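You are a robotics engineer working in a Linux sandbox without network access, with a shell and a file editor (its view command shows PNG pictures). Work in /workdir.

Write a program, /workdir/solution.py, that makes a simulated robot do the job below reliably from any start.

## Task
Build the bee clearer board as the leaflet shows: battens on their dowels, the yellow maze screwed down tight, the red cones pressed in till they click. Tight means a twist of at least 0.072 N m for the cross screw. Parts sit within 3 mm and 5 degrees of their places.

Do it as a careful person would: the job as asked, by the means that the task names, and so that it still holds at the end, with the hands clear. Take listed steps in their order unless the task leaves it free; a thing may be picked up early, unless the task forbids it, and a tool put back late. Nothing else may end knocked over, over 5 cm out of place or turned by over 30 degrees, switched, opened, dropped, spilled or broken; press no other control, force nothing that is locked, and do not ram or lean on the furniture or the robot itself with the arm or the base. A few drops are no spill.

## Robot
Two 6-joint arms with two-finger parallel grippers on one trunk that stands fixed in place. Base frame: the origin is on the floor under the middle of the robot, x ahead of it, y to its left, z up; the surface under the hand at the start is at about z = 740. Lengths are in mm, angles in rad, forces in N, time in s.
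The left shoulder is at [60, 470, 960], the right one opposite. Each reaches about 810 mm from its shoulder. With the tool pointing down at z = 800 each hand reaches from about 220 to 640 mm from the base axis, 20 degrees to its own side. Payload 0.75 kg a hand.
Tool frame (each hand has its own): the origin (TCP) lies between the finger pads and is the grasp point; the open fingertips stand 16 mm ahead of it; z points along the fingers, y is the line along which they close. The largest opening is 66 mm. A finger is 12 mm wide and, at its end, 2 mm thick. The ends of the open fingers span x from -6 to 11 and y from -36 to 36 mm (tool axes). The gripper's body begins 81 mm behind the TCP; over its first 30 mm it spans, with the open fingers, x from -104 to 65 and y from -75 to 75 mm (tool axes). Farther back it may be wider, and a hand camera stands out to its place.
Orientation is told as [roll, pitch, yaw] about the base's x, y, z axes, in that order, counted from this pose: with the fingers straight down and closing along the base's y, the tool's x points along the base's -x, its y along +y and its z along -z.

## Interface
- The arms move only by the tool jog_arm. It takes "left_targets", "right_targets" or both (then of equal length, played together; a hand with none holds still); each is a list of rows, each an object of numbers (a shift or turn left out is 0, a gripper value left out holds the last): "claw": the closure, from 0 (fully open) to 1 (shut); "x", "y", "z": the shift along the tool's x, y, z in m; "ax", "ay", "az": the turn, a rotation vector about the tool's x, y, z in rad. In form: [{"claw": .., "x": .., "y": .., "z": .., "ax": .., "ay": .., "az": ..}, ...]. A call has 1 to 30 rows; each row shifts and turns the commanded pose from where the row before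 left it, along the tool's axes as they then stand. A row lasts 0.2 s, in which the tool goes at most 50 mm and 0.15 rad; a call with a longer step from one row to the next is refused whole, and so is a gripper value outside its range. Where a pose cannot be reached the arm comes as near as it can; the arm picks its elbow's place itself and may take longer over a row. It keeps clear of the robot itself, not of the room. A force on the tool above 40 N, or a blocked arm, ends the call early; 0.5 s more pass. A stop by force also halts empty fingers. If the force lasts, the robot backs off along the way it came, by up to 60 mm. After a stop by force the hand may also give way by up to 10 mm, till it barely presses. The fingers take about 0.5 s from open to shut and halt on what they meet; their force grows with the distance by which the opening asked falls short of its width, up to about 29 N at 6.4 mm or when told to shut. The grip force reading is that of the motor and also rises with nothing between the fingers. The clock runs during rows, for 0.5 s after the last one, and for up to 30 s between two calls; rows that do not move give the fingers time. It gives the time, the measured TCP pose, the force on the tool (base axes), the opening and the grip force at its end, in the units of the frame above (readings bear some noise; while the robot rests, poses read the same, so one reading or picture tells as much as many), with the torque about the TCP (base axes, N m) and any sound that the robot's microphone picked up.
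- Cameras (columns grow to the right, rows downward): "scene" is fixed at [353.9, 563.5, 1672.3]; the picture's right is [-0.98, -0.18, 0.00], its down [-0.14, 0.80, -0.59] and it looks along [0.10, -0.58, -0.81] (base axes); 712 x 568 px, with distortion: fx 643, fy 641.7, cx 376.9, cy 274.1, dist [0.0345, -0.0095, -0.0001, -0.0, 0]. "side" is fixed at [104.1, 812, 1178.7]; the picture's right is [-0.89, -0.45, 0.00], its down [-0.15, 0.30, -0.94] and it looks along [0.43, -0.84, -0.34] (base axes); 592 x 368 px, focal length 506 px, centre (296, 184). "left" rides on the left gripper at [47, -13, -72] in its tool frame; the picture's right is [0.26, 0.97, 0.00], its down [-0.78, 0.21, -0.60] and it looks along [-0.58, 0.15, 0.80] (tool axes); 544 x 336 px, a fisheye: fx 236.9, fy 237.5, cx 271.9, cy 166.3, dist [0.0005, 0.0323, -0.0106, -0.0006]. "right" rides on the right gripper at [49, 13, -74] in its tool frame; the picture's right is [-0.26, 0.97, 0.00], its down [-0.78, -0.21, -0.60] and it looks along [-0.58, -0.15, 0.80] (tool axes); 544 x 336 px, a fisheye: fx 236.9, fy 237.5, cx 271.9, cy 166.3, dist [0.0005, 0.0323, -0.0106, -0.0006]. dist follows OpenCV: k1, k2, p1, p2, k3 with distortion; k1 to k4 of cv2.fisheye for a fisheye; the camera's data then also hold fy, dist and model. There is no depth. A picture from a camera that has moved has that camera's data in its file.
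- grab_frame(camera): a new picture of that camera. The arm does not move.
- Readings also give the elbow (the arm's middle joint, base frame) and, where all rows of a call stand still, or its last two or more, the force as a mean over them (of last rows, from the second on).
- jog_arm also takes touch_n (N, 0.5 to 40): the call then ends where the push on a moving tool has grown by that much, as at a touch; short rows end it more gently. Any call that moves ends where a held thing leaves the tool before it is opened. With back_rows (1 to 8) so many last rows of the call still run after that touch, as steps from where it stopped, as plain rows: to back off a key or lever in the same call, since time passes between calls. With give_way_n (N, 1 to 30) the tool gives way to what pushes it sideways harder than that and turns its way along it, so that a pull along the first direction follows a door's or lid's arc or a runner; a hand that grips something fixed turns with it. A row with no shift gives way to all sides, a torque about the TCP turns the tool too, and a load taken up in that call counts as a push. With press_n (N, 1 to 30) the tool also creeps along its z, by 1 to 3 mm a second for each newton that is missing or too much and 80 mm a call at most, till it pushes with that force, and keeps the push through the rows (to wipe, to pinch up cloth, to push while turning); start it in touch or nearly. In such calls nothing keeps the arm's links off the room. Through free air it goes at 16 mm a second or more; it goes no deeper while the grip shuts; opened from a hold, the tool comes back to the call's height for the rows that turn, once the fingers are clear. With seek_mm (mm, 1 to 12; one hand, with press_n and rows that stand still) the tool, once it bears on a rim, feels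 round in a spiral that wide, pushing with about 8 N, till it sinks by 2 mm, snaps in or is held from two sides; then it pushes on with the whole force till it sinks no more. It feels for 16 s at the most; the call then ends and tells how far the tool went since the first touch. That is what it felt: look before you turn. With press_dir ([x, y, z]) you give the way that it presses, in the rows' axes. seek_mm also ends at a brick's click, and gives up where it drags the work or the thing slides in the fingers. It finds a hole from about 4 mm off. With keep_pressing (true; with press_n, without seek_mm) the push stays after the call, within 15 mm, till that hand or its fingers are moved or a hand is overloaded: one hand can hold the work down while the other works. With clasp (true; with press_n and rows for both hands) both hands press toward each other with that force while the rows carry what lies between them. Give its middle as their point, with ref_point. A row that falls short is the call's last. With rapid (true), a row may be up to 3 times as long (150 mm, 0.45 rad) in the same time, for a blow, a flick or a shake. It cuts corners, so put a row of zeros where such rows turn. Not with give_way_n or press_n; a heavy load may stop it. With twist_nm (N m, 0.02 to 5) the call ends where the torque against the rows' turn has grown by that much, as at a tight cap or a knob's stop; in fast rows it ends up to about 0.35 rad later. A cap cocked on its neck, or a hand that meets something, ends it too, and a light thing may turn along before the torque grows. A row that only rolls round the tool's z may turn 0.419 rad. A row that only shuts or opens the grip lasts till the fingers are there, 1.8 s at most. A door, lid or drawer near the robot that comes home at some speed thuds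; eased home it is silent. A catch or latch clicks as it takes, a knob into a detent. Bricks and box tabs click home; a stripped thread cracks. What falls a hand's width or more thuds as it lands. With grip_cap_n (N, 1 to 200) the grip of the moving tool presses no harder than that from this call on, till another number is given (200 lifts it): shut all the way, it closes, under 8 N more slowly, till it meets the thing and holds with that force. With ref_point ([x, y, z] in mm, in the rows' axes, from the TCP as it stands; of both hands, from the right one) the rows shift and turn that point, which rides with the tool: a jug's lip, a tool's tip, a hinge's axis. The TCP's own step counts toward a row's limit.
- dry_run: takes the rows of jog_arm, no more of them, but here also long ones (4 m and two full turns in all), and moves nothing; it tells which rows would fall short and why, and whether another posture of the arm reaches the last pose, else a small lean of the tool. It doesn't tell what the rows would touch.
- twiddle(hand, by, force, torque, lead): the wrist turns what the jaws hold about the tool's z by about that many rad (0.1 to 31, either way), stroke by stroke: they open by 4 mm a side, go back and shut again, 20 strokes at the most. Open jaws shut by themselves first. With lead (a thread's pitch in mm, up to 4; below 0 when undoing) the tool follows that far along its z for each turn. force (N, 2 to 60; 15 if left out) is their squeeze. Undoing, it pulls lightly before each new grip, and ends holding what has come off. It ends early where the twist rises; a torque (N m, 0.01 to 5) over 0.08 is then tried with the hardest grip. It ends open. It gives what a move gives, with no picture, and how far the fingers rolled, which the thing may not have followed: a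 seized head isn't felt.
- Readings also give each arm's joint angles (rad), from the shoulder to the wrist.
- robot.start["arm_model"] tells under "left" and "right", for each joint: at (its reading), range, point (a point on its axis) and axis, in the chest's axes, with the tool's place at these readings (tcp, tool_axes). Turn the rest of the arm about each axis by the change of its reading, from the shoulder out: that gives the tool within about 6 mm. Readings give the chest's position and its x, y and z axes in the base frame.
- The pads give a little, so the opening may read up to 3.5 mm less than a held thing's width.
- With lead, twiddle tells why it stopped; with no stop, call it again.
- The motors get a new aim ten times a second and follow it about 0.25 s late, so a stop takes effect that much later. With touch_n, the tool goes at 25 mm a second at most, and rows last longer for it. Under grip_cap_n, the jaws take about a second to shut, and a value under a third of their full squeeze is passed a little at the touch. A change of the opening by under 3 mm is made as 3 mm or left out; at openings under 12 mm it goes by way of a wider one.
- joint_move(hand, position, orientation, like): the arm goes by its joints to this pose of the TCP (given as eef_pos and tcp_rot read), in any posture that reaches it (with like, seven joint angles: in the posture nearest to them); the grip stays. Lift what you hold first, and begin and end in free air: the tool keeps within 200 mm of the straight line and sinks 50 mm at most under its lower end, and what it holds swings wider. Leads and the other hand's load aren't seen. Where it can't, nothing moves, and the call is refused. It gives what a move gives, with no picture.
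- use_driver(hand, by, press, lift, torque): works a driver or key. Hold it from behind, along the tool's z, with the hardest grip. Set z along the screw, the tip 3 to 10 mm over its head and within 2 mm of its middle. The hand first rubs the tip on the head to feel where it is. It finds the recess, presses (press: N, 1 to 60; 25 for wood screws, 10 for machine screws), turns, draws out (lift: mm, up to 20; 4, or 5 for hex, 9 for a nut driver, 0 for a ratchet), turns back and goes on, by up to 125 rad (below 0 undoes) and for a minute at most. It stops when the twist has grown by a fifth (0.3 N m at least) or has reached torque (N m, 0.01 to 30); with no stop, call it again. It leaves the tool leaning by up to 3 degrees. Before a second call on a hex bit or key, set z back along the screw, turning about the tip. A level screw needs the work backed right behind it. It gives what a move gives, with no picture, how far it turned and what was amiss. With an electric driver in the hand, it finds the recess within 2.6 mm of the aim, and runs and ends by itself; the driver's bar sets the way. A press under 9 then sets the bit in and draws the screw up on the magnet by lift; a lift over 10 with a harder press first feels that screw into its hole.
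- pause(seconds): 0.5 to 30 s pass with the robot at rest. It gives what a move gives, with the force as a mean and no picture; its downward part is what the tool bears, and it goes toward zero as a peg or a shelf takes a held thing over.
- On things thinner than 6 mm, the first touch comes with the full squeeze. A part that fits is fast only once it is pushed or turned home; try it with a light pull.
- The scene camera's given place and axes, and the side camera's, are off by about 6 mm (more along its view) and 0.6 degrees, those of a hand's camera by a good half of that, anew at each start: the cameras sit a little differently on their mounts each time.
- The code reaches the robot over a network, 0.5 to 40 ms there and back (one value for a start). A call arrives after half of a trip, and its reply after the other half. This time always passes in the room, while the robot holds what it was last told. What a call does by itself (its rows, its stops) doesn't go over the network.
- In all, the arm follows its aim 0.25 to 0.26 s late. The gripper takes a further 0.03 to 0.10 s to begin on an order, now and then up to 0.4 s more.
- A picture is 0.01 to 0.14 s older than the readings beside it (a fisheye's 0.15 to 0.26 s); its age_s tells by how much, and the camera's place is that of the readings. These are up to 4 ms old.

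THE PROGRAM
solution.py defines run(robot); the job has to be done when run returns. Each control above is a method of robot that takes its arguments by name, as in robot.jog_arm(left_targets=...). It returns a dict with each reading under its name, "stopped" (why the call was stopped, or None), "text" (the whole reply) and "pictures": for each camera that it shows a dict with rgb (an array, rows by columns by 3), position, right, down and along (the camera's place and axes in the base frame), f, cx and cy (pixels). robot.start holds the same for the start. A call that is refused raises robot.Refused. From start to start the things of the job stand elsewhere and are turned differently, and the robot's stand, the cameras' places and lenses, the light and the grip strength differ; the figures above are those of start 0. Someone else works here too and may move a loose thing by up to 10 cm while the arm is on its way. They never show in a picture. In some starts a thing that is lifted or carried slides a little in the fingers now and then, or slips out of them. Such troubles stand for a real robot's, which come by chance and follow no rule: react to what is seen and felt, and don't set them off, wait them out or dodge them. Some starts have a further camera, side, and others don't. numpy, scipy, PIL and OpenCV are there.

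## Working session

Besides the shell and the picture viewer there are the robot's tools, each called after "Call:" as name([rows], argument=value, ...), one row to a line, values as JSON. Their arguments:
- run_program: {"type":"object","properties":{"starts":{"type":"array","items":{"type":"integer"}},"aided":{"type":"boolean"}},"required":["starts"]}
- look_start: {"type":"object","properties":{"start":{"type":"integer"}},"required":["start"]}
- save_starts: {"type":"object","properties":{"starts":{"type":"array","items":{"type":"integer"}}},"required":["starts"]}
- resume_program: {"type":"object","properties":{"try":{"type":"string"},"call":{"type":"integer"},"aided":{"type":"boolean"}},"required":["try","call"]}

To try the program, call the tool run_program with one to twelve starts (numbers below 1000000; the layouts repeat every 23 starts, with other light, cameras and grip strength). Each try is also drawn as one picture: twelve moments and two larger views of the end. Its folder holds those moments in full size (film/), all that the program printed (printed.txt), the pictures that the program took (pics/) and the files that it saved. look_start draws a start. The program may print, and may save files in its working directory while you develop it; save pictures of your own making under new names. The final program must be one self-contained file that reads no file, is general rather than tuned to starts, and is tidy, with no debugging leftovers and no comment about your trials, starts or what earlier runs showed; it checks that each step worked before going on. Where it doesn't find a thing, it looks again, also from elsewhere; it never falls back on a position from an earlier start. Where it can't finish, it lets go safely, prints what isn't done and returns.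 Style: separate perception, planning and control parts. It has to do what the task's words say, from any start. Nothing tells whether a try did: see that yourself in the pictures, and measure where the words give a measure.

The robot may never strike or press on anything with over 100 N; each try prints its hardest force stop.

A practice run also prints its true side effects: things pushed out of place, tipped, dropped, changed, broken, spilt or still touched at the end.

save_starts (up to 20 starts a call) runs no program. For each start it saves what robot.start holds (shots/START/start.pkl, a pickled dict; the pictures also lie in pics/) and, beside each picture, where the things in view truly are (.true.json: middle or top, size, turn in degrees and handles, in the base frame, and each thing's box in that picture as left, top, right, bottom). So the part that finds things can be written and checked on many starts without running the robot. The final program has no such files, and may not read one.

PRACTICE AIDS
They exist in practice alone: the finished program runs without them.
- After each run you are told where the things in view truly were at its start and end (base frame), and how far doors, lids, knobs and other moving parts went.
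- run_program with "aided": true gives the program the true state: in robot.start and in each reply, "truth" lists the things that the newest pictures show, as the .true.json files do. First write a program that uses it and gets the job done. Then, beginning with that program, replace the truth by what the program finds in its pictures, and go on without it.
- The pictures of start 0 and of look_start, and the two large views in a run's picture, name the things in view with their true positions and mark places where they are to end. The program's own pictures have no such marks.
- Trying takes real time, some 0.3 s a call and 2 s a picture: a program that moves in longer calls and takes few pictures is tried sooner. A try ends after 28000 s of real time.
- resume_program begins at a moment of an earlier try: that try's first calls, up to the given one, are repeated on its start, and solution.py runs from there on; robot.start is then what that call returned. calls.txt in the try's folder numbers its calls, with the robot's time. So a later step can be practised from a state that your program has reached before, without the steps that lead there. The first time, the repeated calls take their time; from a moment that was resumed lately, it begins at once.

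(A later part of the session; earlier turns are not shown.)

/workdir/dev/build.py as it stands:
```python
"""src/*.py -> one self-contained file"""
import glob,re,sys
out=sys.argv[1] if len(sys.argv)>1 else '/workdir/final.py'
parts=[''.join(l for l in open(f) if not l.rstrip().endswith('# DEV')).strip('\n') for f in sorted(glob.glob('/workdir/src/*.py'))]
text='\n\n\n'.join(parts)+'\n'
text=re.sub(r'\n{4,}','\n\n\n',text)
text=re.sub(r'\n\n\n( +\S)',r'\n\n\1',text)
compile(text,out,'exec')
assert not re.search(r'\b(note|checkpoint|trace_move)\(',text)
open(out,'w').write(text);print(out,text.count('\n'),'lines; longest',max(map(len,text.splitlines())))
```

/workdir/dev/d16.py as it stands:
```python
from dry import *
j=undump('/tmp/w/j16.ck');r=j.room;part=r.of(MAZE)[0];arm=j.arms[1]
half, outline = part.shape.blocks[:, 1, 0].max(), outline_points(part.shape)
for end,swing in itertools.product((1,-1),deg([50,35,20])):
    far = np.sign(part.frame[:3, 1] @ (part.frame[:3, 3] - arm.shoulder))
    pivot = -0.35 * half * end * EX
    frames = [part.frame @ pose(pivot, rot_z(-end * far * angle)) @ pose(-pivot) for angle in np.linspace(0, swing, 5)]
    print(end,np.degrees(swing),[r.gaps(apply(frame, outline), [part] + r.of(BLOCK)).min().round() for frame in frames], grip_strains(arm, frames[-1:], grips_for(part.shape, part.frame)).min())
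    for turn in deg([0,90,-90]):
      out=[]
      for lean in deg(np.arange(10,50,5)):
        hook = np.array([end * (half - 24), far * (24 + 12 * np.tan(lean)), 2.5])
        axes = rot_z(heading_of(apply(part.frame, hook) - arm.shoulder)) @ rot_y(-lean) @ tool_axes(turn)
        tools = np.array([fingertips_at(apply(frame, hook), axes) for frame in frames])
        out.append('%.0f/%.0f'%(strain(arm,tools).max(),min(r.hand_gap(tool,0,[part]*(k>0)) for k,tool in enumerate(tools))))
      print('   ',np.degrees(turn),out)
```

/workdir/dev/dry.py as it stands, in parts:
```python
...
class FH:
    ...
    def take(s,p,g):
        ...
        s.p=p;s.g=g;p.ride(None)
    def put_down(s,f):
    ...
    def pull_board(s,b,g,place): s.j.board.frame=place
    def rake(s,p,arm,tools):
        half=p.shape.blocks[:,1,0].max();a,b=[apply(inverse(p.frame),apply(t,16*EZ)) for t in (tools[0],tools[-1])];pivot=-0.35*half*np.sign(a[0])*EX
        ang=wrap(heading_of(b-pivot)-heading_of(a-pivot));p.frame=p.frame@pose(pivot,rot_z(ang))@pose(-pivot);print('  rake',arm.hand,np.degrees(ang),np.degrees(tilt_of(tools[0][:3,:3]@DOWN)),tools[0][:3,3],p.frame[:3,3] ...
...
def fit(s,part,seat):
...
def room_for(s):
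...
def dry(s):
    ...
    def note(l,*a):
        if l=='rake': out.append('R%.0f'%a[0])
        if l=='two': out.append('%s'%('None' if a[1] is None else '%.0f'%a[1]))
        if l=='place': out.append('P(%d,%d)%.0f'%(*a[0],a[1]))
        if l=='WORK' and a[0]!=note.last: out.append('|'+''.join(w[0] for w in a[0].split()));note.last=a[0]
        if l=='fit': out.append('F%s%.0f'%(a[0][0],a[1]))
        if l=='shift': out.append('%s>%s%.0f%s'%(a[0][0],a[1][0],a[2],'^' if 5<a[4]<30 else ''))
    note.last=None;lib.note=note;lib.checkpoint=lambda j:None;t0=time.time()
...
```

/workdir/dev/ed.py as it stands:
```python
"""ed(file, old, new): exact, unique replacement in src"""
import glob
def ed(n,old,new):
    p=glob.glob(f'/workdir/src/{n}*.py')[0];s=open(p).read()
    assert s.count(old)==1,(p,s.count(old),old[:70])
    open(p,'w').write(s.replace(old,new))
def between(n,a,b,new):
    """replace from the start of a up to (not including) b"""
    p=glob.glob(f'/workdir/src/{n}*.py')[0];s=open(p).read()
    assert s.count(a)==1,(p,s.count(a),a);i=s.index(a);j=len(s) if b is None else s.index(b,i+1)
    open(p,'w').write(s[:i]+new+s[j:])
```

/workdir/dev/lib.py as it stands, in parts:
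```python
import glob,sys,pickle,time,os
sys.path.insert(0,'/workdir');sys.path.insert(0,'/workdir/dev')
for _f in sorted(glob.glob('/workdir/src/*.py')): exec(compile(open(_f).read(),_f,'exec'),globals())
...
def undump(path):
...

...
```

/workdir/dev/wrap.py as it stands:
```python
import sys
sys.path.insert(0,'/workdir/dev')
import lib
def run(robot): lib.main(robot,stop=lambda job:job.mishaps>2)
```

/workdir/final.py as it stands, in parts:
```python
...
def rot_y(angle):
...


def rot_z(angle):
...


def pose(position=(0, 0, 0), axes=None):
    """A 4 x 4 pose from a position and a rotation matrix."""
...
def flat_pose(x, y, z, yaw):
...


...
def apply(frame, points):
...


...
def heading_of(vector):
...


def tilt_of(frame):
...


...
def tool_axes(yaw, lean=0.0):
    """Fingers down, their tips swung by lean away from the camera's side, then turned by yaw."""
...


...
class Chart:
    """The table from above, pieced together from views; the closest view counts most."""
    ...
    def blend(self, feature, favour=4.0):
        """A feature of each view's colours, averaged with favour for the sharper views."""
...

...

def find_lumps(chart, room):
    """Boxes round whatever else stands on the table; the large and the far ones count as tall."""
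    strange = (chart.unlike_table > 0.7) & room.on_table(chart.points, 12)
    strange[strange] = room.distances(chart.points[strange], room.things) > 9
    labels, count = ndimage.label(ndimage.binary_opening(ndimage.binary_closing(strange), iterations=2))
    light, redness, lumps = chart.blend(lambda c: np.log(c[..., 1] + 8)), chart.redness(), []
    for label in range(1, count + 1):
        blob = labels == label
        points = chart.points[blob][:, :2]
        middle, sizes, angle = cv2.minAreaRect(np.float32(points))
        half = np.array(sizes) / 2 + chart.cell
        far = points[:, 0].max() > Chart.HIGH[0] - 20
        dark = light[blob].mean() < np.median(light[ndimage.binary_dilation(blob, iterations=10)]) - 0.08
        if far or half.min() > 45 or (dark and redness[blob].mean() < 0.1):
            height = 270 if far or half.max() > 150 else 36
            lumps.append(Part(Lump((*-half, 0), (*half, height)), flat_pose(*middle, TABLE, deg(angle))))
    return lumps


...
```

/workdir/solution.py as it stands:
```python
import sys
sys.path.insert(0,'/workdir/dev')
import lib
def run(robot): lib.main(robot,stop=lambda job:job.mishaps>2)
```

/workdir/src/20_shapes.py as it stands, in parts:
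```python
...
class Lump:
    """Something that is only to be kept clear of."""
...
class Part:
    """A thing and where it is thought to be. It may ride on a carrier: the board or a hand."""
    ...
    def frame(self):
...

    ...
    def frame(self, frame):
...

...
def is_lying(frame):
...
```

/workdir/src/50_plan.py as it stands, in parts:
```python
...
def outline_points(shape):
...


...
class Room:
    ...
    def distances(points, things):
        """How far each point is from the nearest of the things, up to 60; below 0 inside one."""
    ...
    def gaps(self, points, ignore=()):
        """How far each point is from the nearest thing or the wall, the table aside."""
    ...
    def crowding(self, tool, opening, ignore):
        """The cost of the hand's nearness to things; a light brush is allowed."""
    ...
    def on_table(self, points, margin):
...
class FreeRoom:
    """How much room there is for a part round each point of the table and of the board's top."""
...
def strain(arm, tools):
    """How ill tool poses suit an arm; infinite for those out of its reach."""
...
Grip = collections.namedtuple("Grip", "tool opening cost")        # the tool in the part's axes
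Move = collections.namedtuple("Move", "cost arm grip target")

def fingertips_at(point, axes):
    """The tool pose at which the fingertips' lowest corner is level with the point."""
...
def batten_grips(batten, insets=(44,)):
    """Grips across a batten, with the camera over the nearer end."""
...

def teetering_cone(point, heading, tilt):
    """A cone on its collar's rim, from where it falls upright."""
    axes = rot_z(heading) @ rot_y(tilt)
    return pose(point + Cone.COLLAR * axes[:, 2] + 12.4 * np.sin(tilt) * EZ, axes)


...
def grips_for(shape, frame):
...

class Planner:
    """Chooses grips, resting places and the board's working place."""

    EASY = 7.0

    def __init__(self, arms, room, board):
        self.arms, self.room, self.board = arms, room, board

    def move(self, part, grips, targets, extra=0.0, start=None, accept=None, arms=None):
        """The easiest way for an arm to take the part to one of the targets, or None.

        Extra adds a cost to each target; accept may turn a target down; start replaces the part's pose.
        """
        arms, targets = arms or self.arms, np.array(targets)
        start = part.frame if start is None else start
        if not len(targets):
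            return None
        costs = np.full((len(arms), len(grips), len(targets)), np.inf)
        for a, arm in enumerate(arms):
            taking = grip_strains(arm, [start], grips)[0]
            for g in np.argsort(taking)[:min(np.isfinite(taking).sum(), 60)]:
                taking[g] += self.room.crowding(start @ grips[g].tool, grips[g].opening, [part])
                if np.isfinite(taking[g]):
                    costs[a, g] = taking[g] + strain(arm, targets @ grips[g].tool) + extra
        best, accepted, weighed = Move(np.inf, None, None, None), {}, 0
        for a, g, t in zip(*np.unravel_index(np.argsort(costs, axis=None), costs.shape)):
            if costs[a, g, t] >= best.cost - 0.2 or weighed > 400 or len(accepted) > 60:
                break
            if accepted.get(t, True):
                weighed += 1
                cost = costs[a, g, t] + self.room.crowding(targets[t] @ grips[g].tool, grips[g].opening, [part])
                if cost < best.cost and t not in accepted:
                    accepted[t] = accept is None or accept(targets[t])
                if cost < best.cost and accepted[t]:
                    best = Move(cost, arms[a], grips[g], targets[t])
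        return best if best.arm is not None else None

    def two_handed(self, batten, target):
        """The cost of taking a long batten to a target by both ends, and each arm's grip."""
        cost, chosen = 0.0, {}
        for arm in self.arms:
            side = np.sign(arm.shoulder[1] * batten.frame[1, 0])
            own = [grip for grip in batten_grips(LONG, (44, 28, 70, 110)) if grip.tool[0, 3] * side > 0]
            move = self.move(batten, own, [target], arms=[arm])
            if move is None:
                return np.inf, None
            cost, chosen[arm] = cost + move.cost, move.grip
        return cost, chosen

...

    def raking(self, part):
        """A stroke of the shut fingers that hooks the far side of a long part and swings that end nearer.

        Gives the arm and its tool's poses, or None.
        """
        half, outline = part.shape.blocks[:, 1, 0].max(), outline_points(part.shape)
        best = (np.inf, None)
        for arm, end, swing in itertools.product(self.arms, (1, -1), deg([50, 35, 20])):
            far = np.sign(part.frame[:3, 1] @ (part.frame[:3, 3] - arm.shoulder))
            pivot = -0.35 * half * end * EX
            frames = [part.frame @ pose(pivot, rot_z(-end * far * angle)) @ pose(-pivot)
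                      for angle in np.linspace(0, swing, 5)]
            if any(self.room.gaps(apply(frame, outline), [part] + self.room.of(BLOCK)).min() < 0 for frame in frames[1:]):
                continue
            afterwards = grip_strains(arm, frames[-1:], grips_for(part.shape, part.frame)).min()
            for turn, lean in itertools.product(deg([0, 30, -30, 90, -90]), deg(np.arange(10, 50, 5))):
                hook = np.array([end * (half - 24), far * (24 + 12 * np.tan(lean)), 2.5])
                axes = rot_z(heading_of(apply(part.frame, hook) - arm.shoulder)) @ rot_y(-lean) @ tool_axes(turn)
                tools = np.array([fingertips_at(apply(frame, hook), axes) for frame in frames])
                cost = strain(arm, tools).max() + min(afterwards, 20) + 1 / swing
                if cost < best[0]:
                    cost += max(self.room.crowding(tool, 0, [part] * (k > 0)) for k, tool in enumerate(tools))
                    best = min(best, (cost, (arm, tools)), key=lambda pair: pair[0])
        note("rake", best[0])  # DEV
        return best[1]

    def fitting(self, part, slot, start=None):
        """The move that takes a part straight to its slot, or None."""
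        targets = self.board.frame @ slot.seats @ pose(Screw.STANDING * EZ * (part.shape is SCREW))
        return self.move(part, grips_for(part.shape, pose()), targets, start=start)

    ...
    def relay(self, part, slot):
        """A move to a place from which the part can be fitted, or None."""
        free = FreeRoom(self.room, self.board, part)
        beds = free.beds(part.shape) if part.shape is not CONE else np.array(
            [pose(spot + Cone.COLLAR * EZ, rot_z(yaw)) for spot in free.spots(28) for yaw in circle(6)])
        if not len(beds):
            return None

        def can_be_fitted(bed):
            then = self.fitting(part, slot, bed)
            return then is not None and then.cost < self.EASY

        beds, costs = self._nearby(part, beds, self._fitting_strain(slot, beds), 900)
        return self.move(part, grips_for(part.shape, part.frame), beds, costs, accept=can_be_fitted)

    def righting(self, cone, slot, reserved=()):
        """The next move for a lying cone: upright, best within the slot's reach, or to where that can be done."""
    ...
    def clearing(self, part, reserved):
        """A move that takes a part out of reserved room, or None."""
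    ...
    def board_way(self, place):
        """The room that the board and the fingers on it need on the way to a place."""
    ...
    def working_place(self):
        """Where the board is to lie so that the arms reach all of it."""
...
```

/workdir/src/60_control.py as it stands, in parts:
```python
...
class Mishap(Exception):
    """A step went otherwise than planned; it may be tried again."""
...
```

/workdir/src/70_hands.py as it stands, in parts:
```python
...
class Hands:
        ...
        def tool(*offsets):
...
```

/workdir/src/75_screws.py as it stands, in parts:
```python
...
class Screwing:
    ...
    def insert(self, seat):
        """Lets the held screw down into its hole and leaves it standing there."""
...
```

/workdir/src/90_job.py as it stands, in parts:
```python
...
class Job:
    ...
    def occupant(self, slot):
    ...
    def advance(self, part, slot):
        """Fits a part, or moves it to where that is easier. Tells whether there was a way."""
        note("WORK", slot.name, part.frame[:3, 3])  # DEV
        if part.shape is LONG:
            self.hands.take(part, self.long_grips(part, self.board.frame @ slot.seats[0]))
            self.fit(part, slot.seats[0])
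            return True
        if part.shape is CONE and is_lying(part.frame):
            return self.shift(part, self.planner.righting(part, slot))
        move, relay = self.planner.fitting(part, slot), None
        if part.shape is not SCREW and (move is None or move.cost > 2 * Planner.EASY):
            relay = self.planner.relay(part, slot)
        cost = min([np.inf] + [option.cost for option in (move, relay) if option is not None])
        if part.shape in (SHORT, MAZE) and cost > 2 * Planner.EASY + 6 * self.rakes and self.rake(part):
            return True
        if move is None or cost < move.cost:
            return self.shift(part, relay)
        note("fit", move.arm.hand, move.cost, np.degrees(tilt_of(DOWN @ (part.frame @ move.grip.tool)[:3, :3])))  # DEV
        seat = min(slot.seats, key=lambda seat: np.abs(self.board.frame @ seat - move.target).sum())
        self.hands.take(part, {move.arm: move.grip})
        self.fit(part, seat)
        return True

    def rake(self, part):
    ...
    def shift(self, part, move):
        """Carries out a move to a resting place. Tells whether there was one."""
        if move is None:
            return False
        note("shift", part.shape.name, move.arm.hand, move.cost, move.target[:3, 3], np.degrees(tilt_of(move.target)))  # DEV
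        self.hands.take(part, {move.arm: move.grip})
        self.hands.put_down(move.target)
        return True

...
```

View /workdir/v/a.png

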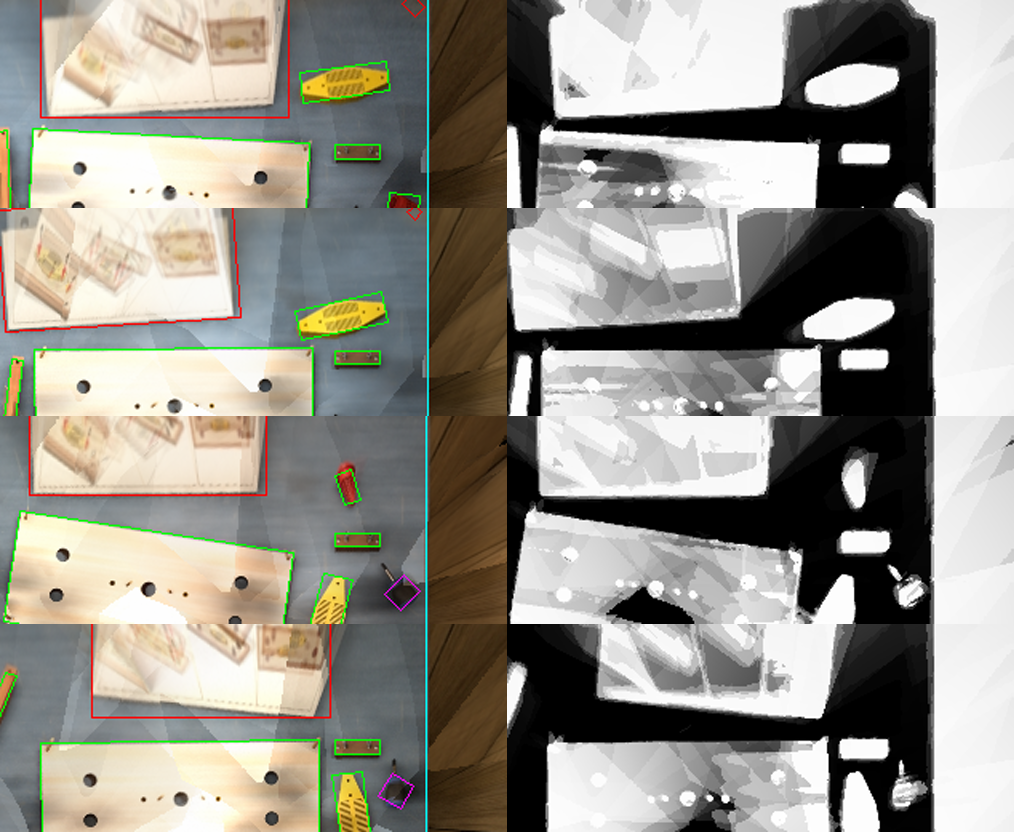

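```bash
cd /workdir/dev && cat > /tmp/e1.py <<'E'
import sys;sys.path.insert(0,'/workdir/dev')
from ed import *
between('40','def find_lumps',None,'''def lump_round(chart, cells, height):
    middle, sizes, angle = cv2.minAreaRect(np.float32(chart.points[cells][:, :2]))
    half = np.array(sizes) / 2 + chart.cell
    return Part(Lump((*-half, 0), (*half, height)), flat_pose(*middle, TABLE, deg(angle)))


def find_lumps(chart, room):
    """Boxes round whatever else stands on the table; the large and the far ones count as tall easels."""
    strange = (chart.unlike_table > 0.7) & room.on_table(chart.points, 12)
    strange[strange] = room.distances(chart.points[strange], room.things) > 9
    labels, count = ndimage.label(ndimage.binary_opening(ndimage.binary_closing(strange), iterations=2))
    light, redness, lumps = chart.blend(lambda c: np.log(c[..., 1] + 8)), chart.redness(), []
    for label in range(1, count + 1):
        blob = labels == label
        lump, depth = lump_round(chart, blob, 36), np.cumsum(blob, 0) * chart.cell
        half = lump.shape.blocks[0, 1, :2]
        dark = light[blob].mean() < np.median(light[ndimage.binary_dilation(blob, iterations=10)]) - 0.08
        if half.max() > 150 or chart.points[blob][:, 0].max() > Chart.HIGH[0] - 20:
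            lumps += [lump_round(chart, blob & (depth > near) & (depth <= far), height)
                      for near, far, height in ((0, 21, 45), (21, 45, 100), (45, 81, 165), (81, np.inf, 270))
                      if depth.max() > near]
        elif half.min() > 45 or (dark and redness[blob].mean() < 0.1):
            lumps.append(lump)
    return lumps
''')
ed('50','Move = collections.namedtuple("Move", "cost arm grip target")','Move = collections.namedtuple("Move", "cost grips target")        # grips by arm')
ed('50','Move(np.inf, None, None, None), {}, 0','Move(np.inf, None, None), {}, 0')
ed('50','''Move(cost, arms[a], grips[g], targets[t])
        return best if best.arm is not None else None''','''Move(cost, {arms[a]: grips[g]}, targets[t])
        return best if best.grips else None''')
between('50','    def two_handed','    def raking','''    def two_handed(self, batten, target, extra=0.0):
        """The move that takes a long batten to a target by both ends, or None."""
        cost, grips = extra, {}
        for arm in self.arms:
            side = np.sign(arm.shoulder[1] * batten.frame[1, 0])
            own = [grip for grip in batten_grips(LONG, (44, 28, 70, 110)) if grip.tool[0, 3] * side > 0]
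            move = self.move(batten, own, [target], arms=[arm])
            if move is None:
                return None
            cost, grips = cost + move.cost, grips | move.grips
        return Move(cost, grips, target)

    def ride(self, batten):
        """A move that lays a long batten on the board, by both ends or else by its middle, or None."""
        def crowded(frame):
            return self.room.gaps(apply(frame, outline_points(LONG)), [batten, self.board]).min() < 5

        places = [pose((x, y, 0)) for x in (0, 35, -35, 70, 105) for y in (45, 55)]
        frames = [self.board.frame @ place for place in places]
        extras = [abs(place[0, 3]) / 25 + 50 * crowded(frame) for place, frame in zip(places, frames)]
        return cheapest([self.two_handed(batten, frame, extra) for frame, extra in zip(frames, extras)]
                        + [self.move(batten, batten_grips(LONG, (LONG.half,)), frames, np.add(extras, 14))])

''')
ed('50','''class Planner:
''','''def cheapest(moves):
    return min((move for move in moves if move is not None), key=lambda move: move.cost, default=None)


class Planner:
''')
ed('50','''        return self.move(part, grips_for(part.shape, pose()), targets, start=start)''','''        if part.shape is LONG:
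            return self.two_handed(part, targets[0])
        return self.move(part, grips_for(part.shape, pose()), targets, start=start)''')
ed('50','''        free = FreeRoom(self.room, self.board, part)
        beds = free.beds(part.shape) if part.shape is not CONE''','''        if part.shape is LONG:
            return None if part.carrier is self.board else self.ride(part)
        free = FreeRoom(self.room, self.board, part)
        beds = free.beds(part.shape) if part.shape is not CONE''')
between('90','        if part.shape is LONG:\n            self.hands.take','    def rake','''        if part.shape is CONE and is_lying(part.frame):
            return self.shift(part, self.planner.righting(part, slot))
        move = direct = self.planner.fitting(part, slot)
        if part.shape is not SCREW and (direct is None or direct.cost > 2 * Planner.EASY):
            move = cheapest([direct, self.planner.relay(part, slot)])
        hard = move is None or move.cost > 2 * Planner.EASY + 6 * self.rakes
        if part.shape in (SHORT, MAZE) and hard and self.rake(part):
            return True
        if move is None or move is not direct:
            return self.shift(part, move)
        note("fit", [arm.hand for arm in move.grips], move.cost, [np.degrees(tilt_of(DOWN @ (part.frame @ grip.tool)[:3, :3])) for grip in move.grips.values()])  # DEV
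        self.hands.take(part, move.grips)
        self.fit(part, min(slot.seats, key=lambda seat: np.abs(self.board.frame @ seat - move.target).sum()))
        return True

''')
between('90','        note("shift"','    def fit','''        note("shift", part.shape.name, [arm.hand for arm in move.grips], move.cost, move.target[:3, 3], np.degrees(tilt_of(move.target)))  # DEV
        self.hands.take(part, move.grips)
        self.hands.put_down(move.target)
        return True

    def bring_board(self):
        """Takes a step towards pulling the board within reach, since its far side is not."""
        place = self.planner.working_place()
        way = self.planner.board_way(place)
        intruders = [thing for thing in self.planner.intruders(way) if thing.shape in (LONG, SHORT, MAZE, CONE)]
        part = min(intruders, key=lambda thing: thing.shape is LONG, default=None)
        if part is None:
            batten = self.occupant(SLOTS[0])
            move = self.planner.two_handed(batten, place @ batten.seat)
            if move is None:
                raise Mishap("the board is out of reach")
            self.hands.pull_board(batten, move.grips, place)
            self.place = place
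        elif not self.shift(part, self.planner.ride(part) if part.shape is LONG else self.planner.clearing(part, way)):
            raise Mishap(f"the {part.shape.name} cannot be taken out of the board's way")

''')
E
python /tmp/e1.py && sed -i "s/out.append('F%s%.0f'%(a\[0\]\[0\],a\[1\]))/out.append('F%s%.0f'%(''.join(h[0] for h in a[0]),a[1]))/; s/%(a\[0\]\[0\],a\[1\]\[0\],a\[2\]/%(a[0][0],''.join(h[0] for h in a[1]),a[2]/" dry.py && cd .. && python dev/f1.py 2>&1 | cut -c1-150; python dev/dry.py 16 6 10 25 3
```

```text
1 11.6s long  2 1 | short 2 2 | maze 1 | cone 1 3 2 1 | screw (618 -530 89) [279. 462.]
21 12.9s long  1 2 | short 1 1 | maze 1 | cone 3 4 2 1 | screw (718 -429 90) [290. 468.]
3 13.2s long  1 2 | short 6 5 | maze 3 | cone 2 5 2 5 | screw (665 -481 89) [281. 519.]
4 14.4s long  1 1 | short 0 1 | maze 1 | cone 1 2 1 1 | screw (666 -479 90) [284. 482.]
5 14.2s long  1 1 | short 1 0 | maze 1 | cone 3 1 1 2 | screw (618 -481 90) [279. 471.]
7 17.2s long  1 3 | short 1 1 | maze 2 | cone 2 1 3 3 | screw (664 -481 89) [305. 474.]
10 15.5s long  2 1 | short 2 1 | maze 1 | cone 3 1 3 1 | screw (618 -481 90) [281. 475.]
12 14.3s long  1 0 | short 3 2 | maze 2 | cone 2 1 1 0 | screw (665 -482 89) [252. 470.]
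16 13.5s long  1 2 | short 2 3 | maze 5 | cone 5 4 4 5 | screw (613 -483 89) [290. 485.]
19 15.2s long  1 1 | short 1 0 | maze 1 | cone 2 2 3 3 | screw (666 -481 90) [259. 478.]
25 15.2s long  1 3 | short 2 2 | maze 5 | cone 4 2 4 5 | screw (714 -432 89) [295. 482.]
22 13.6s long  2 2 | short 2 3 | maze 1 | cone 2 2 2 1 | screw (668 -480 89) [273. 460.]
16 16s |nlb Flr1 P(393,-116)2 l>lr2 P(393,-116)2 |flb Flr0 |lsb Fl0 |rsb s>l4 Fr0 |m Rinf !! no maze can be taken where it lies
6 14s |nlb Flr1 P(402,-116)3 s>l1 P(402,-116)2 l>r31 P(402,-116)2 |flb Flr0 |lsb Fl0 |rsb s>l4 Fr0 |m Fr0 |rs Fr0 |ls Fr1 |c1 c>l1 c>l2^ Fl0 |c3 c>r4^ Fr0 |c2 c>l4^ Fl0 |c4 !! no cone can be taken where it lies
  rake right 50.22201693230497 25.000000000000004 [ 707.86 -388.93  760.31] [ 676.17 -466.13  739.69] [568.83 549.07 529.2  510.22 493.17]
10 27s |nlb Flr0 P(393,-116)3 c>l3^ P(393,-116)2 l>lr3 P(393,-116)2 |flb Flr0 |lsb Fl0 |rsb s>l4 Fr0 |m R4 Fr1 |rs Fr0 |ls Fr0 |c1 Fl0 |c2 c>l4^ Fl0 |c3 c>r3 |c4 c>r1^ Fr0 |c3 c>r5 c>r6^ Fr0
25 22s |nlb Flr1 P(444,-8)7 s>l1 P(444,-8)5 c>l2^ P(444,-8)4 l>lr7 P(444,-20)8 s>l1 P(444,-20)6 c>l0 P(444,-20)5 |flb Flr0 |lsb Fl0 |rsb s>l3 Fr0 |m Fr1 |rs Fr3 |ls Fr2 |c1 Fl0 |c2 c>l1 c>l1^ Fl0 |c3 c>r2^ Fr0 |c4 c>r4 c>r3^ Fr0
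3 26s |nlb Flr0 P(393,-68)4 l>lr52 P(393,-68)4 |flb Flr0 |lsb Fl0 |rsb s>l4 Fr0 |m Fr0 |rs Fr1 |ls Fr1 |c2 c>l6^ Fl0 |c1 c>l3^ Fl0 |c3 c>r1 c>r4^ |c4 Fr0 |c3 c>r11 c>r1^ Fr0
```

```bash
cd /workdir && python dev/d16.py | head -12; cat > dev/d3.py <<'E'
from dry import *
j=room_for(3);r=j.room
for t in r.things: print(t.shape.name,t.frame[:3,3],np.degrees(heading_of(t.frame[:3,0])).round(),t.shape.blocks[:,1].max(0)-t.shape.blocks[:,0].min(0) if isinstance(t.shape,Lump) else '')
j=undump('/tmp/w/j16.ck');r=j.room
for t in r.things:
    if isinstance(t.shape,Lump): print(t.shape.name,t.frame[:3,3],np.degrees(heading_of(t.frame[:3,0])).round(),t.shape.blocks[:,1].max(0)-t.shape.blocks[:,0].min(0) if isinstance(t.shape,Lump) else '')
E
python dev/d3.py
```

```text
1 50.0 [np.float64(9.0), np.float64(10.0), np.float64(19.0), np.float64(39.0), np.float64(38.0)] 3.725004391026497
    0.0 ['inf/-27', 'inf/-26', 'inf/-18', 'inf/-10', 'inf/-8', 'inf/-4', 'inf/-4', 'inf/-4']
    90.0 ['inf/-24', 'inf/-18', 'inf/-10', 'inf/-8', 'inf/-7', 'inf/-9', 'inf/-4', 'inf/-1']
    -90.0 ['inf/-24', 'inf/-24', 'inf/-24', 'inf/-23', 'inf/-24', 'inf/-23', 'inf/-18', 'inf/-14']
1 35.0 [np.float64(9.0), np.float64(9.0), np.float64(12.0), np.float64(20.0), np.float64(36.0)] 12.078349865190319
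    0.0 ['inf/-27', 'inf/-26', 'inf/-18', 'inf/-10', 'inf/-8', 'inf/-4', '6/-4', 'inf/-4']
    90.0 ['inf/-24', 'inf/-18', 'inf/-10', 'inf/-8', 'inf/-7', 'inf/-9', 'inf/-4', 'inf/-1']
    -90.0 ['inf/-25', 'inf/-24', 'inf/-24', 'inf/-23', 'inf/-24', 'inf/-23', 'inf/-18', 'inf/-14']
1 20.0 [np.float64(9.0), np.float64(9.0), np.float64(10.0), np.float64(11.0), np.float64(13.0)] inf
    0.0 ['inf/-27', 'inf/-26', 'inf/-18', 'inf/-10', 'inf/-8', 'inf/-4', '6/-4', 'inf/-4']
    90.0 ['inf/-24', 'inf/-18', 'inf/-10', 'inf/-8', 'inf/-7', 'inf/-9', '5/-4', 'inf/-1']
    -90.0 ['inf/-26', 'inf/-25', 'inf/-24', 'inf/-23', 'inf/-24', 'inf/-23', '5/-18', 'inf/-14']
board [576.87 -90.51 749.  ] 81.0 
long batten [ 343.34 -113.03  741.03] 86.0 
long batten [ 402.57 -124.09  739.  ] 90.0 
short batten [618.23 274.39 739.66] 178.0 
short batten [552.78 223.84 740.03] 2.0 
maze [ 517.55 -425.15  740.75] 165.0 
cone [ 356.2  -475.13  756.69] 98.0 
cone [384.3  328.83 757.79] 176.0 
cone [ 781.2  -458.33  756.55] 20.0 
cone [410.62 216.87 757.94] -67.0 
screw block [ 665.77 -481.12  739.56] 90.0 
obstacle [482. 602. 740.] 0.0 [126.  72.  36.]
obstacle [555.5 453.5 740. ] 90.0 [153. 231.  36.]
obstacle [ 489.5 -367.   740. ] 45.0 [54.79 37.82 36.  ]
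obstacle [ 566.  -566.5  740. ] 45.0 [42.06 50.55 36.  ]
obstacle [782.46 520.03 740.  ] 33.0 [117.01 228.1   45.  ]
obstacle [786.97 540.66 740.  ] 16.0 [ 78.32 193.23 100.  ]
obstacle [835.84 547.76 740.  ] 2.0 [ 95.59 183.1  165.  ]
obstacle [861.5 548.  740. ] 90.0 [180.  75. 270.]
obstacle [807.5 -88.  740. ] 90.0 [444. 117.  45.]
obstacle [825.58 -86.94 740.  ] 89.0 [444.34 119.73 100.  ]
obstacle [843.5 -85.  740. ] 90.0 [438.  99. 165.]
obstacle [864.5 -85.  740. ] 90.0 [432.  69. 270.]
screw [ 665.9  -459.13  759.58] 90.0 
screw [ 665.68 -503.13  759.55] 90.0 
obstacle [503.  453.5 740. ] 90.0 [153. 228.  36.]
obstacle [450.5 611.  740. ] 45.0 [88.73 63.28 36.  ]
obstacle [ 452. -451.  740.] 0.0 [48. 42. 36.]
obstacle [ 780.91 -125.84  740.  ] 5.0 [195.65 470.76  45.  ]
obstacle [ 787.69 -119.7   740.  ] 6.0 [173.97 455.9  100.  ]
obstacle [ 805.67 -115.55  740.  ] 4.0 [147.82 446.45 165.  ]
obstacle [ 828.5 -113.5  740. ] 90.0 [441. 141. 270.]
obstacle [798.64 538.61 740.  ] 83.0 [179.03 222.19  45.  ]
obstacle [809.1  543.84 740.  ] 88.0 [184.81 184.98 100.  ]
obstacle [821.07 545.03 740.  ] 89.0 [184.02 160.1  165.  ]
obstacle [839.03 544.71 740.  ] 89.0 [177.95 124.04 270.  ]
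obstacle [ 887.  -587.5  740. ] 45.0 [33.58 25.09 45.  ]
obstacle [ 895.7 -589.6  740. ] 63.0 [ 12.71   8.68 100.  ]
```

```bash
cd /workdir/dev && cat > /tmp/e1.py <<'E'
import sys;sys.path.insert(0,'/workdir/dev')
from ed import *
ed('40','''        lump, depth = lump_round(chart, blob, 36), np.cumsum(blob, 0) * chart.cell
''','''        lump = lump_round(chart, blob, 36)
''')
ed('40','''            lumps += [lump_round(chart, blob & (depth > near) & (depth <= far), height)
                      for near, far, height in ((0, 21, 45), (21, 45, 100), (45, 81, 165), (81, np.inf, 270))
                      if depth.max() > near]
''','''            xs = np.where(blob, chart.points[..., 0], 2 * Chart.HIGH[0])
            steps = np.digitize(xs - ndimage.minimum_filter1d(xs.min(0), 31), (24, 48, 84))
            lumps += [lump_round(chart, blob & (steps == step), (45, 95, 165, 270)[step]) for step in set(steps[blob])]
''')
between('50','            for turn, lean in itertools.product(deg([0, 30','        note("rake"','''            for turn in deg([0, 30, -30, 90, -90]):
                tools = np.array([hooking(arm, frame, end * (half - 18), far, turn) for frame in frames])
                cost = strain(arm, tools).max() + min(afterwards, 20) + 1 / swing + abs(turn)
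                if cost < best[0]:
                    cost += max(self.room.crowding(tool, 0, [part]) for tool in tools)
                    best = min(best, (cost, (arm, tools)), key=lambda pair: pair[0])
''')
ed('50','''def teetering_cone(''','''def hooking(arm, frame, x, side, turn):
    """The easiest pose at which the shut fingers stand behind a side of a long part."""
    leans = deg(np.arange(10, 48, 2))
    points = apply(frame, np.array([(x, side * (22 + 12 * np.tan(lean)), 2.5) for lean in leans]))
    tools = np.array([fingertips_at(point, rot_z(heading_of(point - arm.shoulder)) @ rot_y(-lean) @ tool_axes(turn))
                      for point, lean in zip(points, leans)])
    return tools[np.argmin(strain(arm, tools) + 4 * leans)]


def teetering_cone(''')
E
python /tmp/e1.py; cd ..; python dev/f1.py >/dev/null 2>&1;  python dev/dry.py 16 10 3; python dev/d3.py | grep obst | head -12
```

```text
  rake right 53.48830252312724 42.0 [ 759.66 -390.77  759.71] [ 723.24 -472.3   739.65] [572.77 566.48 562.04 560.29 555.28]
16 22s |nlb Flr1 P(393,-116)2 l>lr2 P(393,-116)2 |flb Flr0 |lsb Fl0 |rsb s>l4 Fr0 |m R12 Fr4 |rs Fr0 |ls Fr0 |c3 c>r3 c>r5^ Fr0 |c4 c>r1 c>r1^ Fr0 |c2 c>l1 |c1 c>l1 c>l4^ Fl0 |c2 c>l1^ Fl0
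  rake right 52.60863133879934 27.999999999999996 [ 704.6  -383.47  760.32] [ 675.64 -467.2   739.69] [557.12 554.96 554.2  555.71 538.68]
10 26s |nlb Flr0 P(393,-116)3 c>l3^ P(393,-116)2 l>lr3 P(393,-116)2 |flb Flr0 |lsb Fl0 |rsb s>l4 Fr0 |m R2 Fr1 |rs Fr0 |ls Fr0 |c1 Fl0 |c2 c>l4^ Fl0 |c3 c>r3 |c4 c>r1^ Fr0 |c3 c>r5 c>r6^ Fr0
3 22s |nlb Flr0 P(393,-68)4 l>lr52 P(393,-68)4 |flb Flr0 |lsb Fl0 |rsb s>l4 Fr0 |m Fr0 |rs Fr1 |ls Fr1 |c2 c>l6^ Fl0 |c1 c>l3^ Fl0 |c3 c>r1 c>r4^ |c4 Fr0 |c3 c>r11 c>r1^ Fr0
obstacle [482. 602. 740.] 0.0 [126.  72.  36.]
obstacle [555.5 453.5 740. ] 90.0 [153. 231.  36.]
obstacle [ 489.5 -367.   740. ] 45.0 [54.79 37.82 36.  ]
obstacle [ 566.  -566.5  740. ] 45.0 [42.06 50.55 36.  ]
obstacle [758.  549.5 740. ] 90.0 [177.  30.  45.]
obstacle [782. 548. 740.] 90.0 [180.  30.  95.]
obstacle [812. 548. 740.] 90.0 [180.  42. 165.]
obstacle [863.  546.5 740. ] 90.0 [183.  72. 270.]
obstacle [762.5 -86.5 740. ] 90.0 [429.  27.  45.]
obstacle [786.5 -85.  740. ] 90.0 [432.  27.  95.]
obstacle [816.5 -85.  740. ] 90.0 [432.  39. 165.]
obstacle [866. -88. 740.] 90.0 [444.  66. 270.]
```

```bash
cd /workdir && cmp solution.py dev/wrap.py && python dev/build.py
```

```text
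/workdir/final.py 2594 lines; longest 131
```

Call:
run_program(starts=[62,56,52,48,54,55])

```text
start 62: the program ran to its end; ended at 457 s after 255 calls; force stops 0; side effects: none; picture: runs/055_start62/film.png
truly, at the start (base frame, mm): clearer board middle [539.0, -126.0, 753.0], turned -93.0 degrees; long batten middle [283.0, -146.0, 749.0], turned -91.0 degrees; short batten middle [545.0, 182.0, 749.0], turned 3.0 degrees; long batten middle [351.0, -60.0, 749.0], turned -91.0 degrees; short batten middle [526.0, 242.0, 749.0], turned -1.0 degrees; escape maze middle [749.0, -455.0, 745.0], turned -82.0 degrees; escape cone middle [544.0, 311.0, 752.0], turned -76.0 degrees; escape cone middle [319.0, 365.0, 752.0], turned 102.0 degrees; escape cone middle [521.0, -567.0, 752.0], turned -126.0 degrees; escape cone middle [295.0, -551.0, 752.0], turned -122.0 degrees; stubby screwdriver middle [477.0, -459.0, 756.0], turned -24.0 degrees
truly, at the end (base frame, mm): clearer board middle [390.0, -121.0, 753.0], turned -89.0 degrees; long batten middle [485.0, -120.0, 758.0], turned -89.0 degrees; short batten middle [387.0, 129.0, 758.0], turned 1.0 degrees; long batten middle [294.0, -122.0, 758.0], turned -89.0 degrees; short batten middle [392.0, -371.0, 758.0], turned -179.0 degrees; escape maze middle [749.0, -455.0, 745.0], turned -82.0 degrees; escape cone middle [544.0, 311.0, 752.0], turned -76.0 degrees; escape cone middle [319.0, 365.0, 752.0], turned 102.0 degrees; escape cone middle [521.0, -567.0, 752.0], turned -126.0 degrees; escape cone middle [295.0, -551.0, 752.0], turned -122.0 degrees; stubby screwdriver middle [477.0, -459.0, 756.0], turned -24.0 degrees; wing nut middle [426.0, 635.0, 862.0], turned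 -30.0 degrees; scrap tray middle [495.0, 450.0, 751.0], turned -90.0 degrees; roof board middle [455.0, 685.0, 845.0], turned -30.0 degrees; nest board middle [455.0, 685.0, 829.0], turned -30.0 degrees; nest board middle [455.0, 685.0, 814.0], turned -30.0 degrees
Mishap: no maze can be taken where it lies.
Mishap: no maze can be taken where it lies.
Mishap: no maze can be taken where it lies.
stopped

start 56: the program ran to its end; ended at 1414 s after 850 calls; force stops 0; side effects: none; picture: runs/055_start56/film.png
truly, at the start (base frame, mm): clearer board middle [528.0, -138.0, 753.0], turned -90.0 degrees; long batten middle [305.0, -205.0, 749.0], turned -91.0 degrees; short batten middle [510.0, 170.0, 749.0], turned -8.0 degrees; long batten middle [374.0, -87.0, 749.0], turned -90.0 degrees; short batten middle [492.0, 281.0, 749.0], turned -153.0 degrees; escape maze middle [695.0, -452.0, 745.0], turned -78.0 degrees; escape cone middle [339.0, 261.0, 752.0], turned -65.0 degrees; escape cone middle [314.0, 116.0, 752.0], turned 95.0 degrees; escape cone middle [291.0, -570.0, 752.0], turned 146.0 degrees; escape cone middle [390.0, -564.0, 752.0], turned -62.0 degrees; cross screw middle [617.0, -458.0, 754.0], turned -90.0 degrees; cross screw middle [617.0, -502.0, 754.0], turned -90.0 degrees; stubby screwdriver middle [467.0, -449.0, 756.0], turned 13.0 degrees
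truly, at the end (base frame, mm): clearer board middle [394.0, -121.0, 753.0], turned -90.0 degrees; long batten middle [489.0, -120.0, 758.0], turned -90.0 degrees; short batten middle [393.0, 129.0, 758.0], turned 0.0 degrees; long batten middle [300.0, -121.0, 758.0], turned -90.0 degrees; short batten middle [395.0, -370.0, 758.0], turned 0.0 degrees; escape maze middle [394.0, -121.0, 754.0], turned 90.0 degrees; escape cone middle [431.0, 49.0, 769.0], turned 87.0 degrees; escape cone middle [355.0, 49.0, 769.0], turned 5.0 degrees; escape cone middle [357.0, -291.0, 769.0], turned 100.0 degrees; escape cone middle [433.0, -291.0, 769.0], turned 61.0 degrees; cross screw middle [395.0, -191.0, 753.0], turned -126.0 degrees; cross screw middle [394.0, -51.0, 753.0], turned -85.0 degrees; stubby screwdriver middle [467.0, -449.0, 756.0], turned 13.0 degrees; wing nut middle [426.0, 635.0, 862.0], turned -30.0 degrees; scrap tray middle [495.0, 450.0, 751.0], turned -90.0 degrees; roof board middle [455.0, 685.0, 845.0], turned -30.0 degrees
The board is built.

start 52: the program ran to its end; ended at 1364 s after 763 calls; force stops 0; side effects: none; picture: runs/055_start52/film.png
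truly, at the start (base frame, mm): clearer board middle [543.0, -186.0, 753.0], turned -94.0 degrees; long batten middle [265.0, -266.0, 749.0], turned -90.0 degrees; short batten middle [551.0, 134.0, 749.0], turned 6.0 degrees; long batten middle [336.0, -134.0, 749.0], turned -87.0 degrees; short batten middle [478.0, 244.0, 749.0], turned 144.0 degrees; escape maze middle [449.0, -516.0, 745.0], turned 3.0 degrees; escape cone middle [301.0, 307.0, 752.0], turned 61.0 degrees; escape cone middle [317.0, 180.0, 752.0], turned -146.0 degrees; escape cone middle [325.0, -495.0, 752.0], turned -9.0 degrees; escape cone middle [286.0, -607.0, 752.0], turned -106.0 degrees; stubby screwdriver middle [471.0, -590.0, 756.0], turned -1.0 degrees
truly, at the end (base frame, mm): clearer board middle [376.0, -138.0, 753.0], turned -90.0 degrees; long batten middle [471.0, -138.0, 758.0], turned -90.0 degrees; short batten middle [375.0, -388.0, 758.0], turned 180.0 degrees; long batten middle [281.0, -138.0, 758.0], turned -90.0 degrees; short batten middle [377.0, 112.0, 758.0], turned 180.0 degrees; escape maze middle [376.0, -139.0, 754.0], turned 90.0 degrees; escape cone middle [414.0, 31.0, 769.0], turned 106.0 degrees; escape cone middle [338.0, 32.0, 769.0], turned 113.0 degrees; escape cone middle [337.0, -308.0, 769.0], turned -33.0 degrees; escape cone middle [413.0, -309.0, 769.0], turned 141.0 degrees; cross screw middle [376.0, -208.0, 753.0], turned 174.0 degrees; cross screw middle [376.0, -68.0, 753.0], turned -77.0 degrees; wing nut middle [426.0, 585.0, 862.0], turned -30.0 degrees; scrap tray middle [495.0, 400.0, 751.0], turned -90.0 degrees; roof board middle [455.0, 635.0, 845.0], turned -30.0 degrees; nest board middle [455.0, 635.0, 829.0], turned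 -30.0 degrees
The board is built.

start 48: the program ran to its end; ended at 1517 s after 877 calls; force stops 0; side effects: clearer cone on the floor; picture: runs/055_start48/film.png
truly, at the start (base frame, mm): clearer board middle [643.0, -78.0, 753.0], turned -95.0 degrees; long batten middle [411.0, -155.0, 749.0], turned -90.0 degrees; short batten middle [592.0, 222.0, 749.0], turned 0.0 degrees; long batten middle [470.0, -93.0, 749.0], turned -93.0 degrees; short batten middle [584.0, 285.0, 749.0], turned 165.0 degrees; escape maze middle [581.0, -430.0, 745.0], turned -11.0 degrees; escape cone middle [625.0, 386.0, 752.0], turned -9.0 degrees; escape cone middle [406.0, 224.0, 752.0], turned -110.0 degrees; escape cone middle [447.0, -448.0, 752.0], turned 152.0 degrees; escape cone middle [419.0, -530.0, 752.0], turned 67.0 degrees; stubby screwdriver middle [553.0, -515.0, 756.0], turned -2.0 degrees
truly, at the end (base frame, mm): clearer board middle [448.0, -5.0, 753.0], turned -89.0 degrees; long batten middle [543.0, -3.0, 758.0], turned -89.0 degrees; short batten middle [453.0, -254.0, 758.0], turned -179.0 degrees; long batten middle [353.0, -6.0, 758.0], turned -89.0 degrees; short batten middle [443.0, 246.0, 758.0], turned -179.0 degrees; escape maze middle [448.0, -5.0, 754.0], turned 92.0 degrees; escape cone middle [483.0, 166.0, 769.0], turned -16.0 degrees; escape cone middle [407.0, 165.0, 769.0], turned 44.0 degrees; escape cone middle [413.0, -175.0, 769.0], turned -42.0 degrees; escape cone middle [373.0, -549.0, 12.0], turned 26.0 degrees; cross screw middle [449.0, -75.0, 753.0], turned -39.0 degrees; stubby screwdriver middle [553.0, -515.0, 756.0], turned -2.0 degrees; wing nut middle [526.0, 685.0, 862.0],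 turned -30.0 degrees; scrap tray middle [595.0, 500.0, 751.0], turned -90.0 degrees; roof board middle [555.0, 735.0, 845.0], turned -30.0 degrees; nest board middle [555.0, 735.0, 829.0], turned -30.0 degrees
Mishap: stopped in row 27 (right hand): the held thing left the tool; the commanded pose is now the measured one.
Mishap: no cone is to be found.
Mishap: no cone is to be found.
stopped

start 54: the program ran to its end; ended at 1533 s after 945 calls; force stops 0; side effects: none; picture: runs/055_start54/film.png
truly, at the start (base frame, mm): clearer board middle [602.0, -91.0, 753.0], turned -87.0 degrees; long batten middle [395.0, -59.0, 749.0], turned -92.0 degrees; short batten middle [639.0, 233.0, 749.0], turned -1.0 degrees; long batten middle [447.0, -34.0, 749.0], turned -90.0 degrees; short batten middle [607.0, 273.0, 749.0], turned 0.0 degrees; escape maze middle [561.0, -416.0, 745.0], turned -3.0 degrees; escape cone middle [574.0, 334.0, 752.0], turned 128.0 degrees; escape cone middle [463.0, 347.0, 752.0], turned 142.0 degrees; escape cone middle [518.0, -549.0, 752.0], turned 170.0 degrees; escape cone middle [407.0, -518.0, 752.0], turned -115.0 degrees
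truly, at the end (base frame, mm): clearer board middle [445.0, -11.0, 753.0], turned -91.0 degrees; long batten middle [539.0, -13.0, 758.0], turned -91.0 degrees; short batten middle [439.0, -261.0, 758.0], turned 179.0 degrees; long batten middle [350.0, -9.0, 758.0], turned -91.0 degrees; short batten middle [450.0, 239.0, 758.0], turned -1.0 degrees; escape maze middle [445.0, -11.0, 754.0], turned -91.0 degrees; escape cone middle [486.0, 158.0, 769.0], turned -114.0 degrees; escape cone middle [410.0, 160.0, 769.0], turned 69.0 degrees; escape cone middle [403.0, -180.0, 769.0], turned 61.0 degrees; escape cone middle [479.0, -182.0, 769.0], turned -175.0 degrees; cross screw middle [443.0, -81.0, 753.0], turned -142.0 degrees; cross screw middle [446.0, 59.0, 753.0], turned 5.0 degrees; stubby screwdriver middle [580.0, -490.0, 756.0], turned 0.0 degrees; wing nut middle [526.0, 685.0, 862.0], turned -30.0 degrees; scrap tray middle [595.0, 500.0, 751.0], turned -90.0 degrees; roof board middle [555.0, 735.0, 845.0], turned -30.0 degrees
The board is built.

start 55: the program ran to its end; ended at 1499 s after 881 calls; force stops 0; side effects: none; picture: runs/055_start55/film.png
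truly, at the start (base frame, mm): clearer board middle [527.0, -192.0, 753.0], turned -91.0 degrees; long batten middle [279.0, -192.0, 749.0], turned -89.0 degrees; short batten middle [487.0, 112.0, 749.0], turned -1.0 degrees; long batten middle [349.0, -138.0, 749.0], turned -91.0 degrees; short batten middle [534.0, 198.0, 749.0], turned -165.0 degrees; escape maze middle [470.0, -509.0, 745.0], turned 2.0 degrees; escape cone middle [392.0, 188.0, 752.0], turned -91.0 degrees; escape cone middle [341.0, 307.0, 752.0], turned -71.0 degrees; escape cone middle [323.0, -623.0, 752.0], turned 77.0 degrees; escape cone middle [291.0, -534.0, 752.0], turned 134.0 degrees; cross screw middle [617.0, -508.0, 754.0], turned -90.0 degrees; cross screw middle [617.0, -552.0, 754.0], turned -90.0 degrees; stubby screwdriver middle [468.0, -590.0, 756.0], turned 10.0 degrees
truly, at the end (base frame, mm): clearer board middle [399.0, -122.0, 753.0], turned -90.0 degrees; long batten middle [495.0, -121.0, 758.0], turned -90.0 degrees; short batten middle [398.0, 128.0, 758.0], turned 0.0 degrees; long batten middle [304.0, -122.0, 758.0], turned -90.0 degrees; short batten middle [401.0, -372.0, 758.0], turned 0.0 degrees; escape maze middle [399.0, -122.0, 754.0], turned 91.0 degrees; escape cone middle [360.0, 48.0, 769.0], turned -36.0 degrees; escape cone middle [436.0, 49.0, 769.0], turned -48.0 degrees; escape cone middle [438.0, -291.0, 769.0], turned 145.0 degrees; escape cone middle [362.0, -292.0, 769.0], turned -21.0 degrees; cross screw middle [400.0, -192.0, 753.0], turned 47.0 degrees; cross screw middle [399.0, -52.0, 753.0], turned -155.0 degrees; wing nut middle [426.0, 585.0, 862.0], turned -30.0 degrees; roof board middle [455.0, 635.0, 845.0], turned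 -30.0 degrees; scrap tray middle [495.0, 400.0, 751.0], turned -90.0 degrees; nest board middle [455.0, 635.0, 829.0], turned -30.0 degrees
Mishap: the board is not seen where it was.
The board is built.
```

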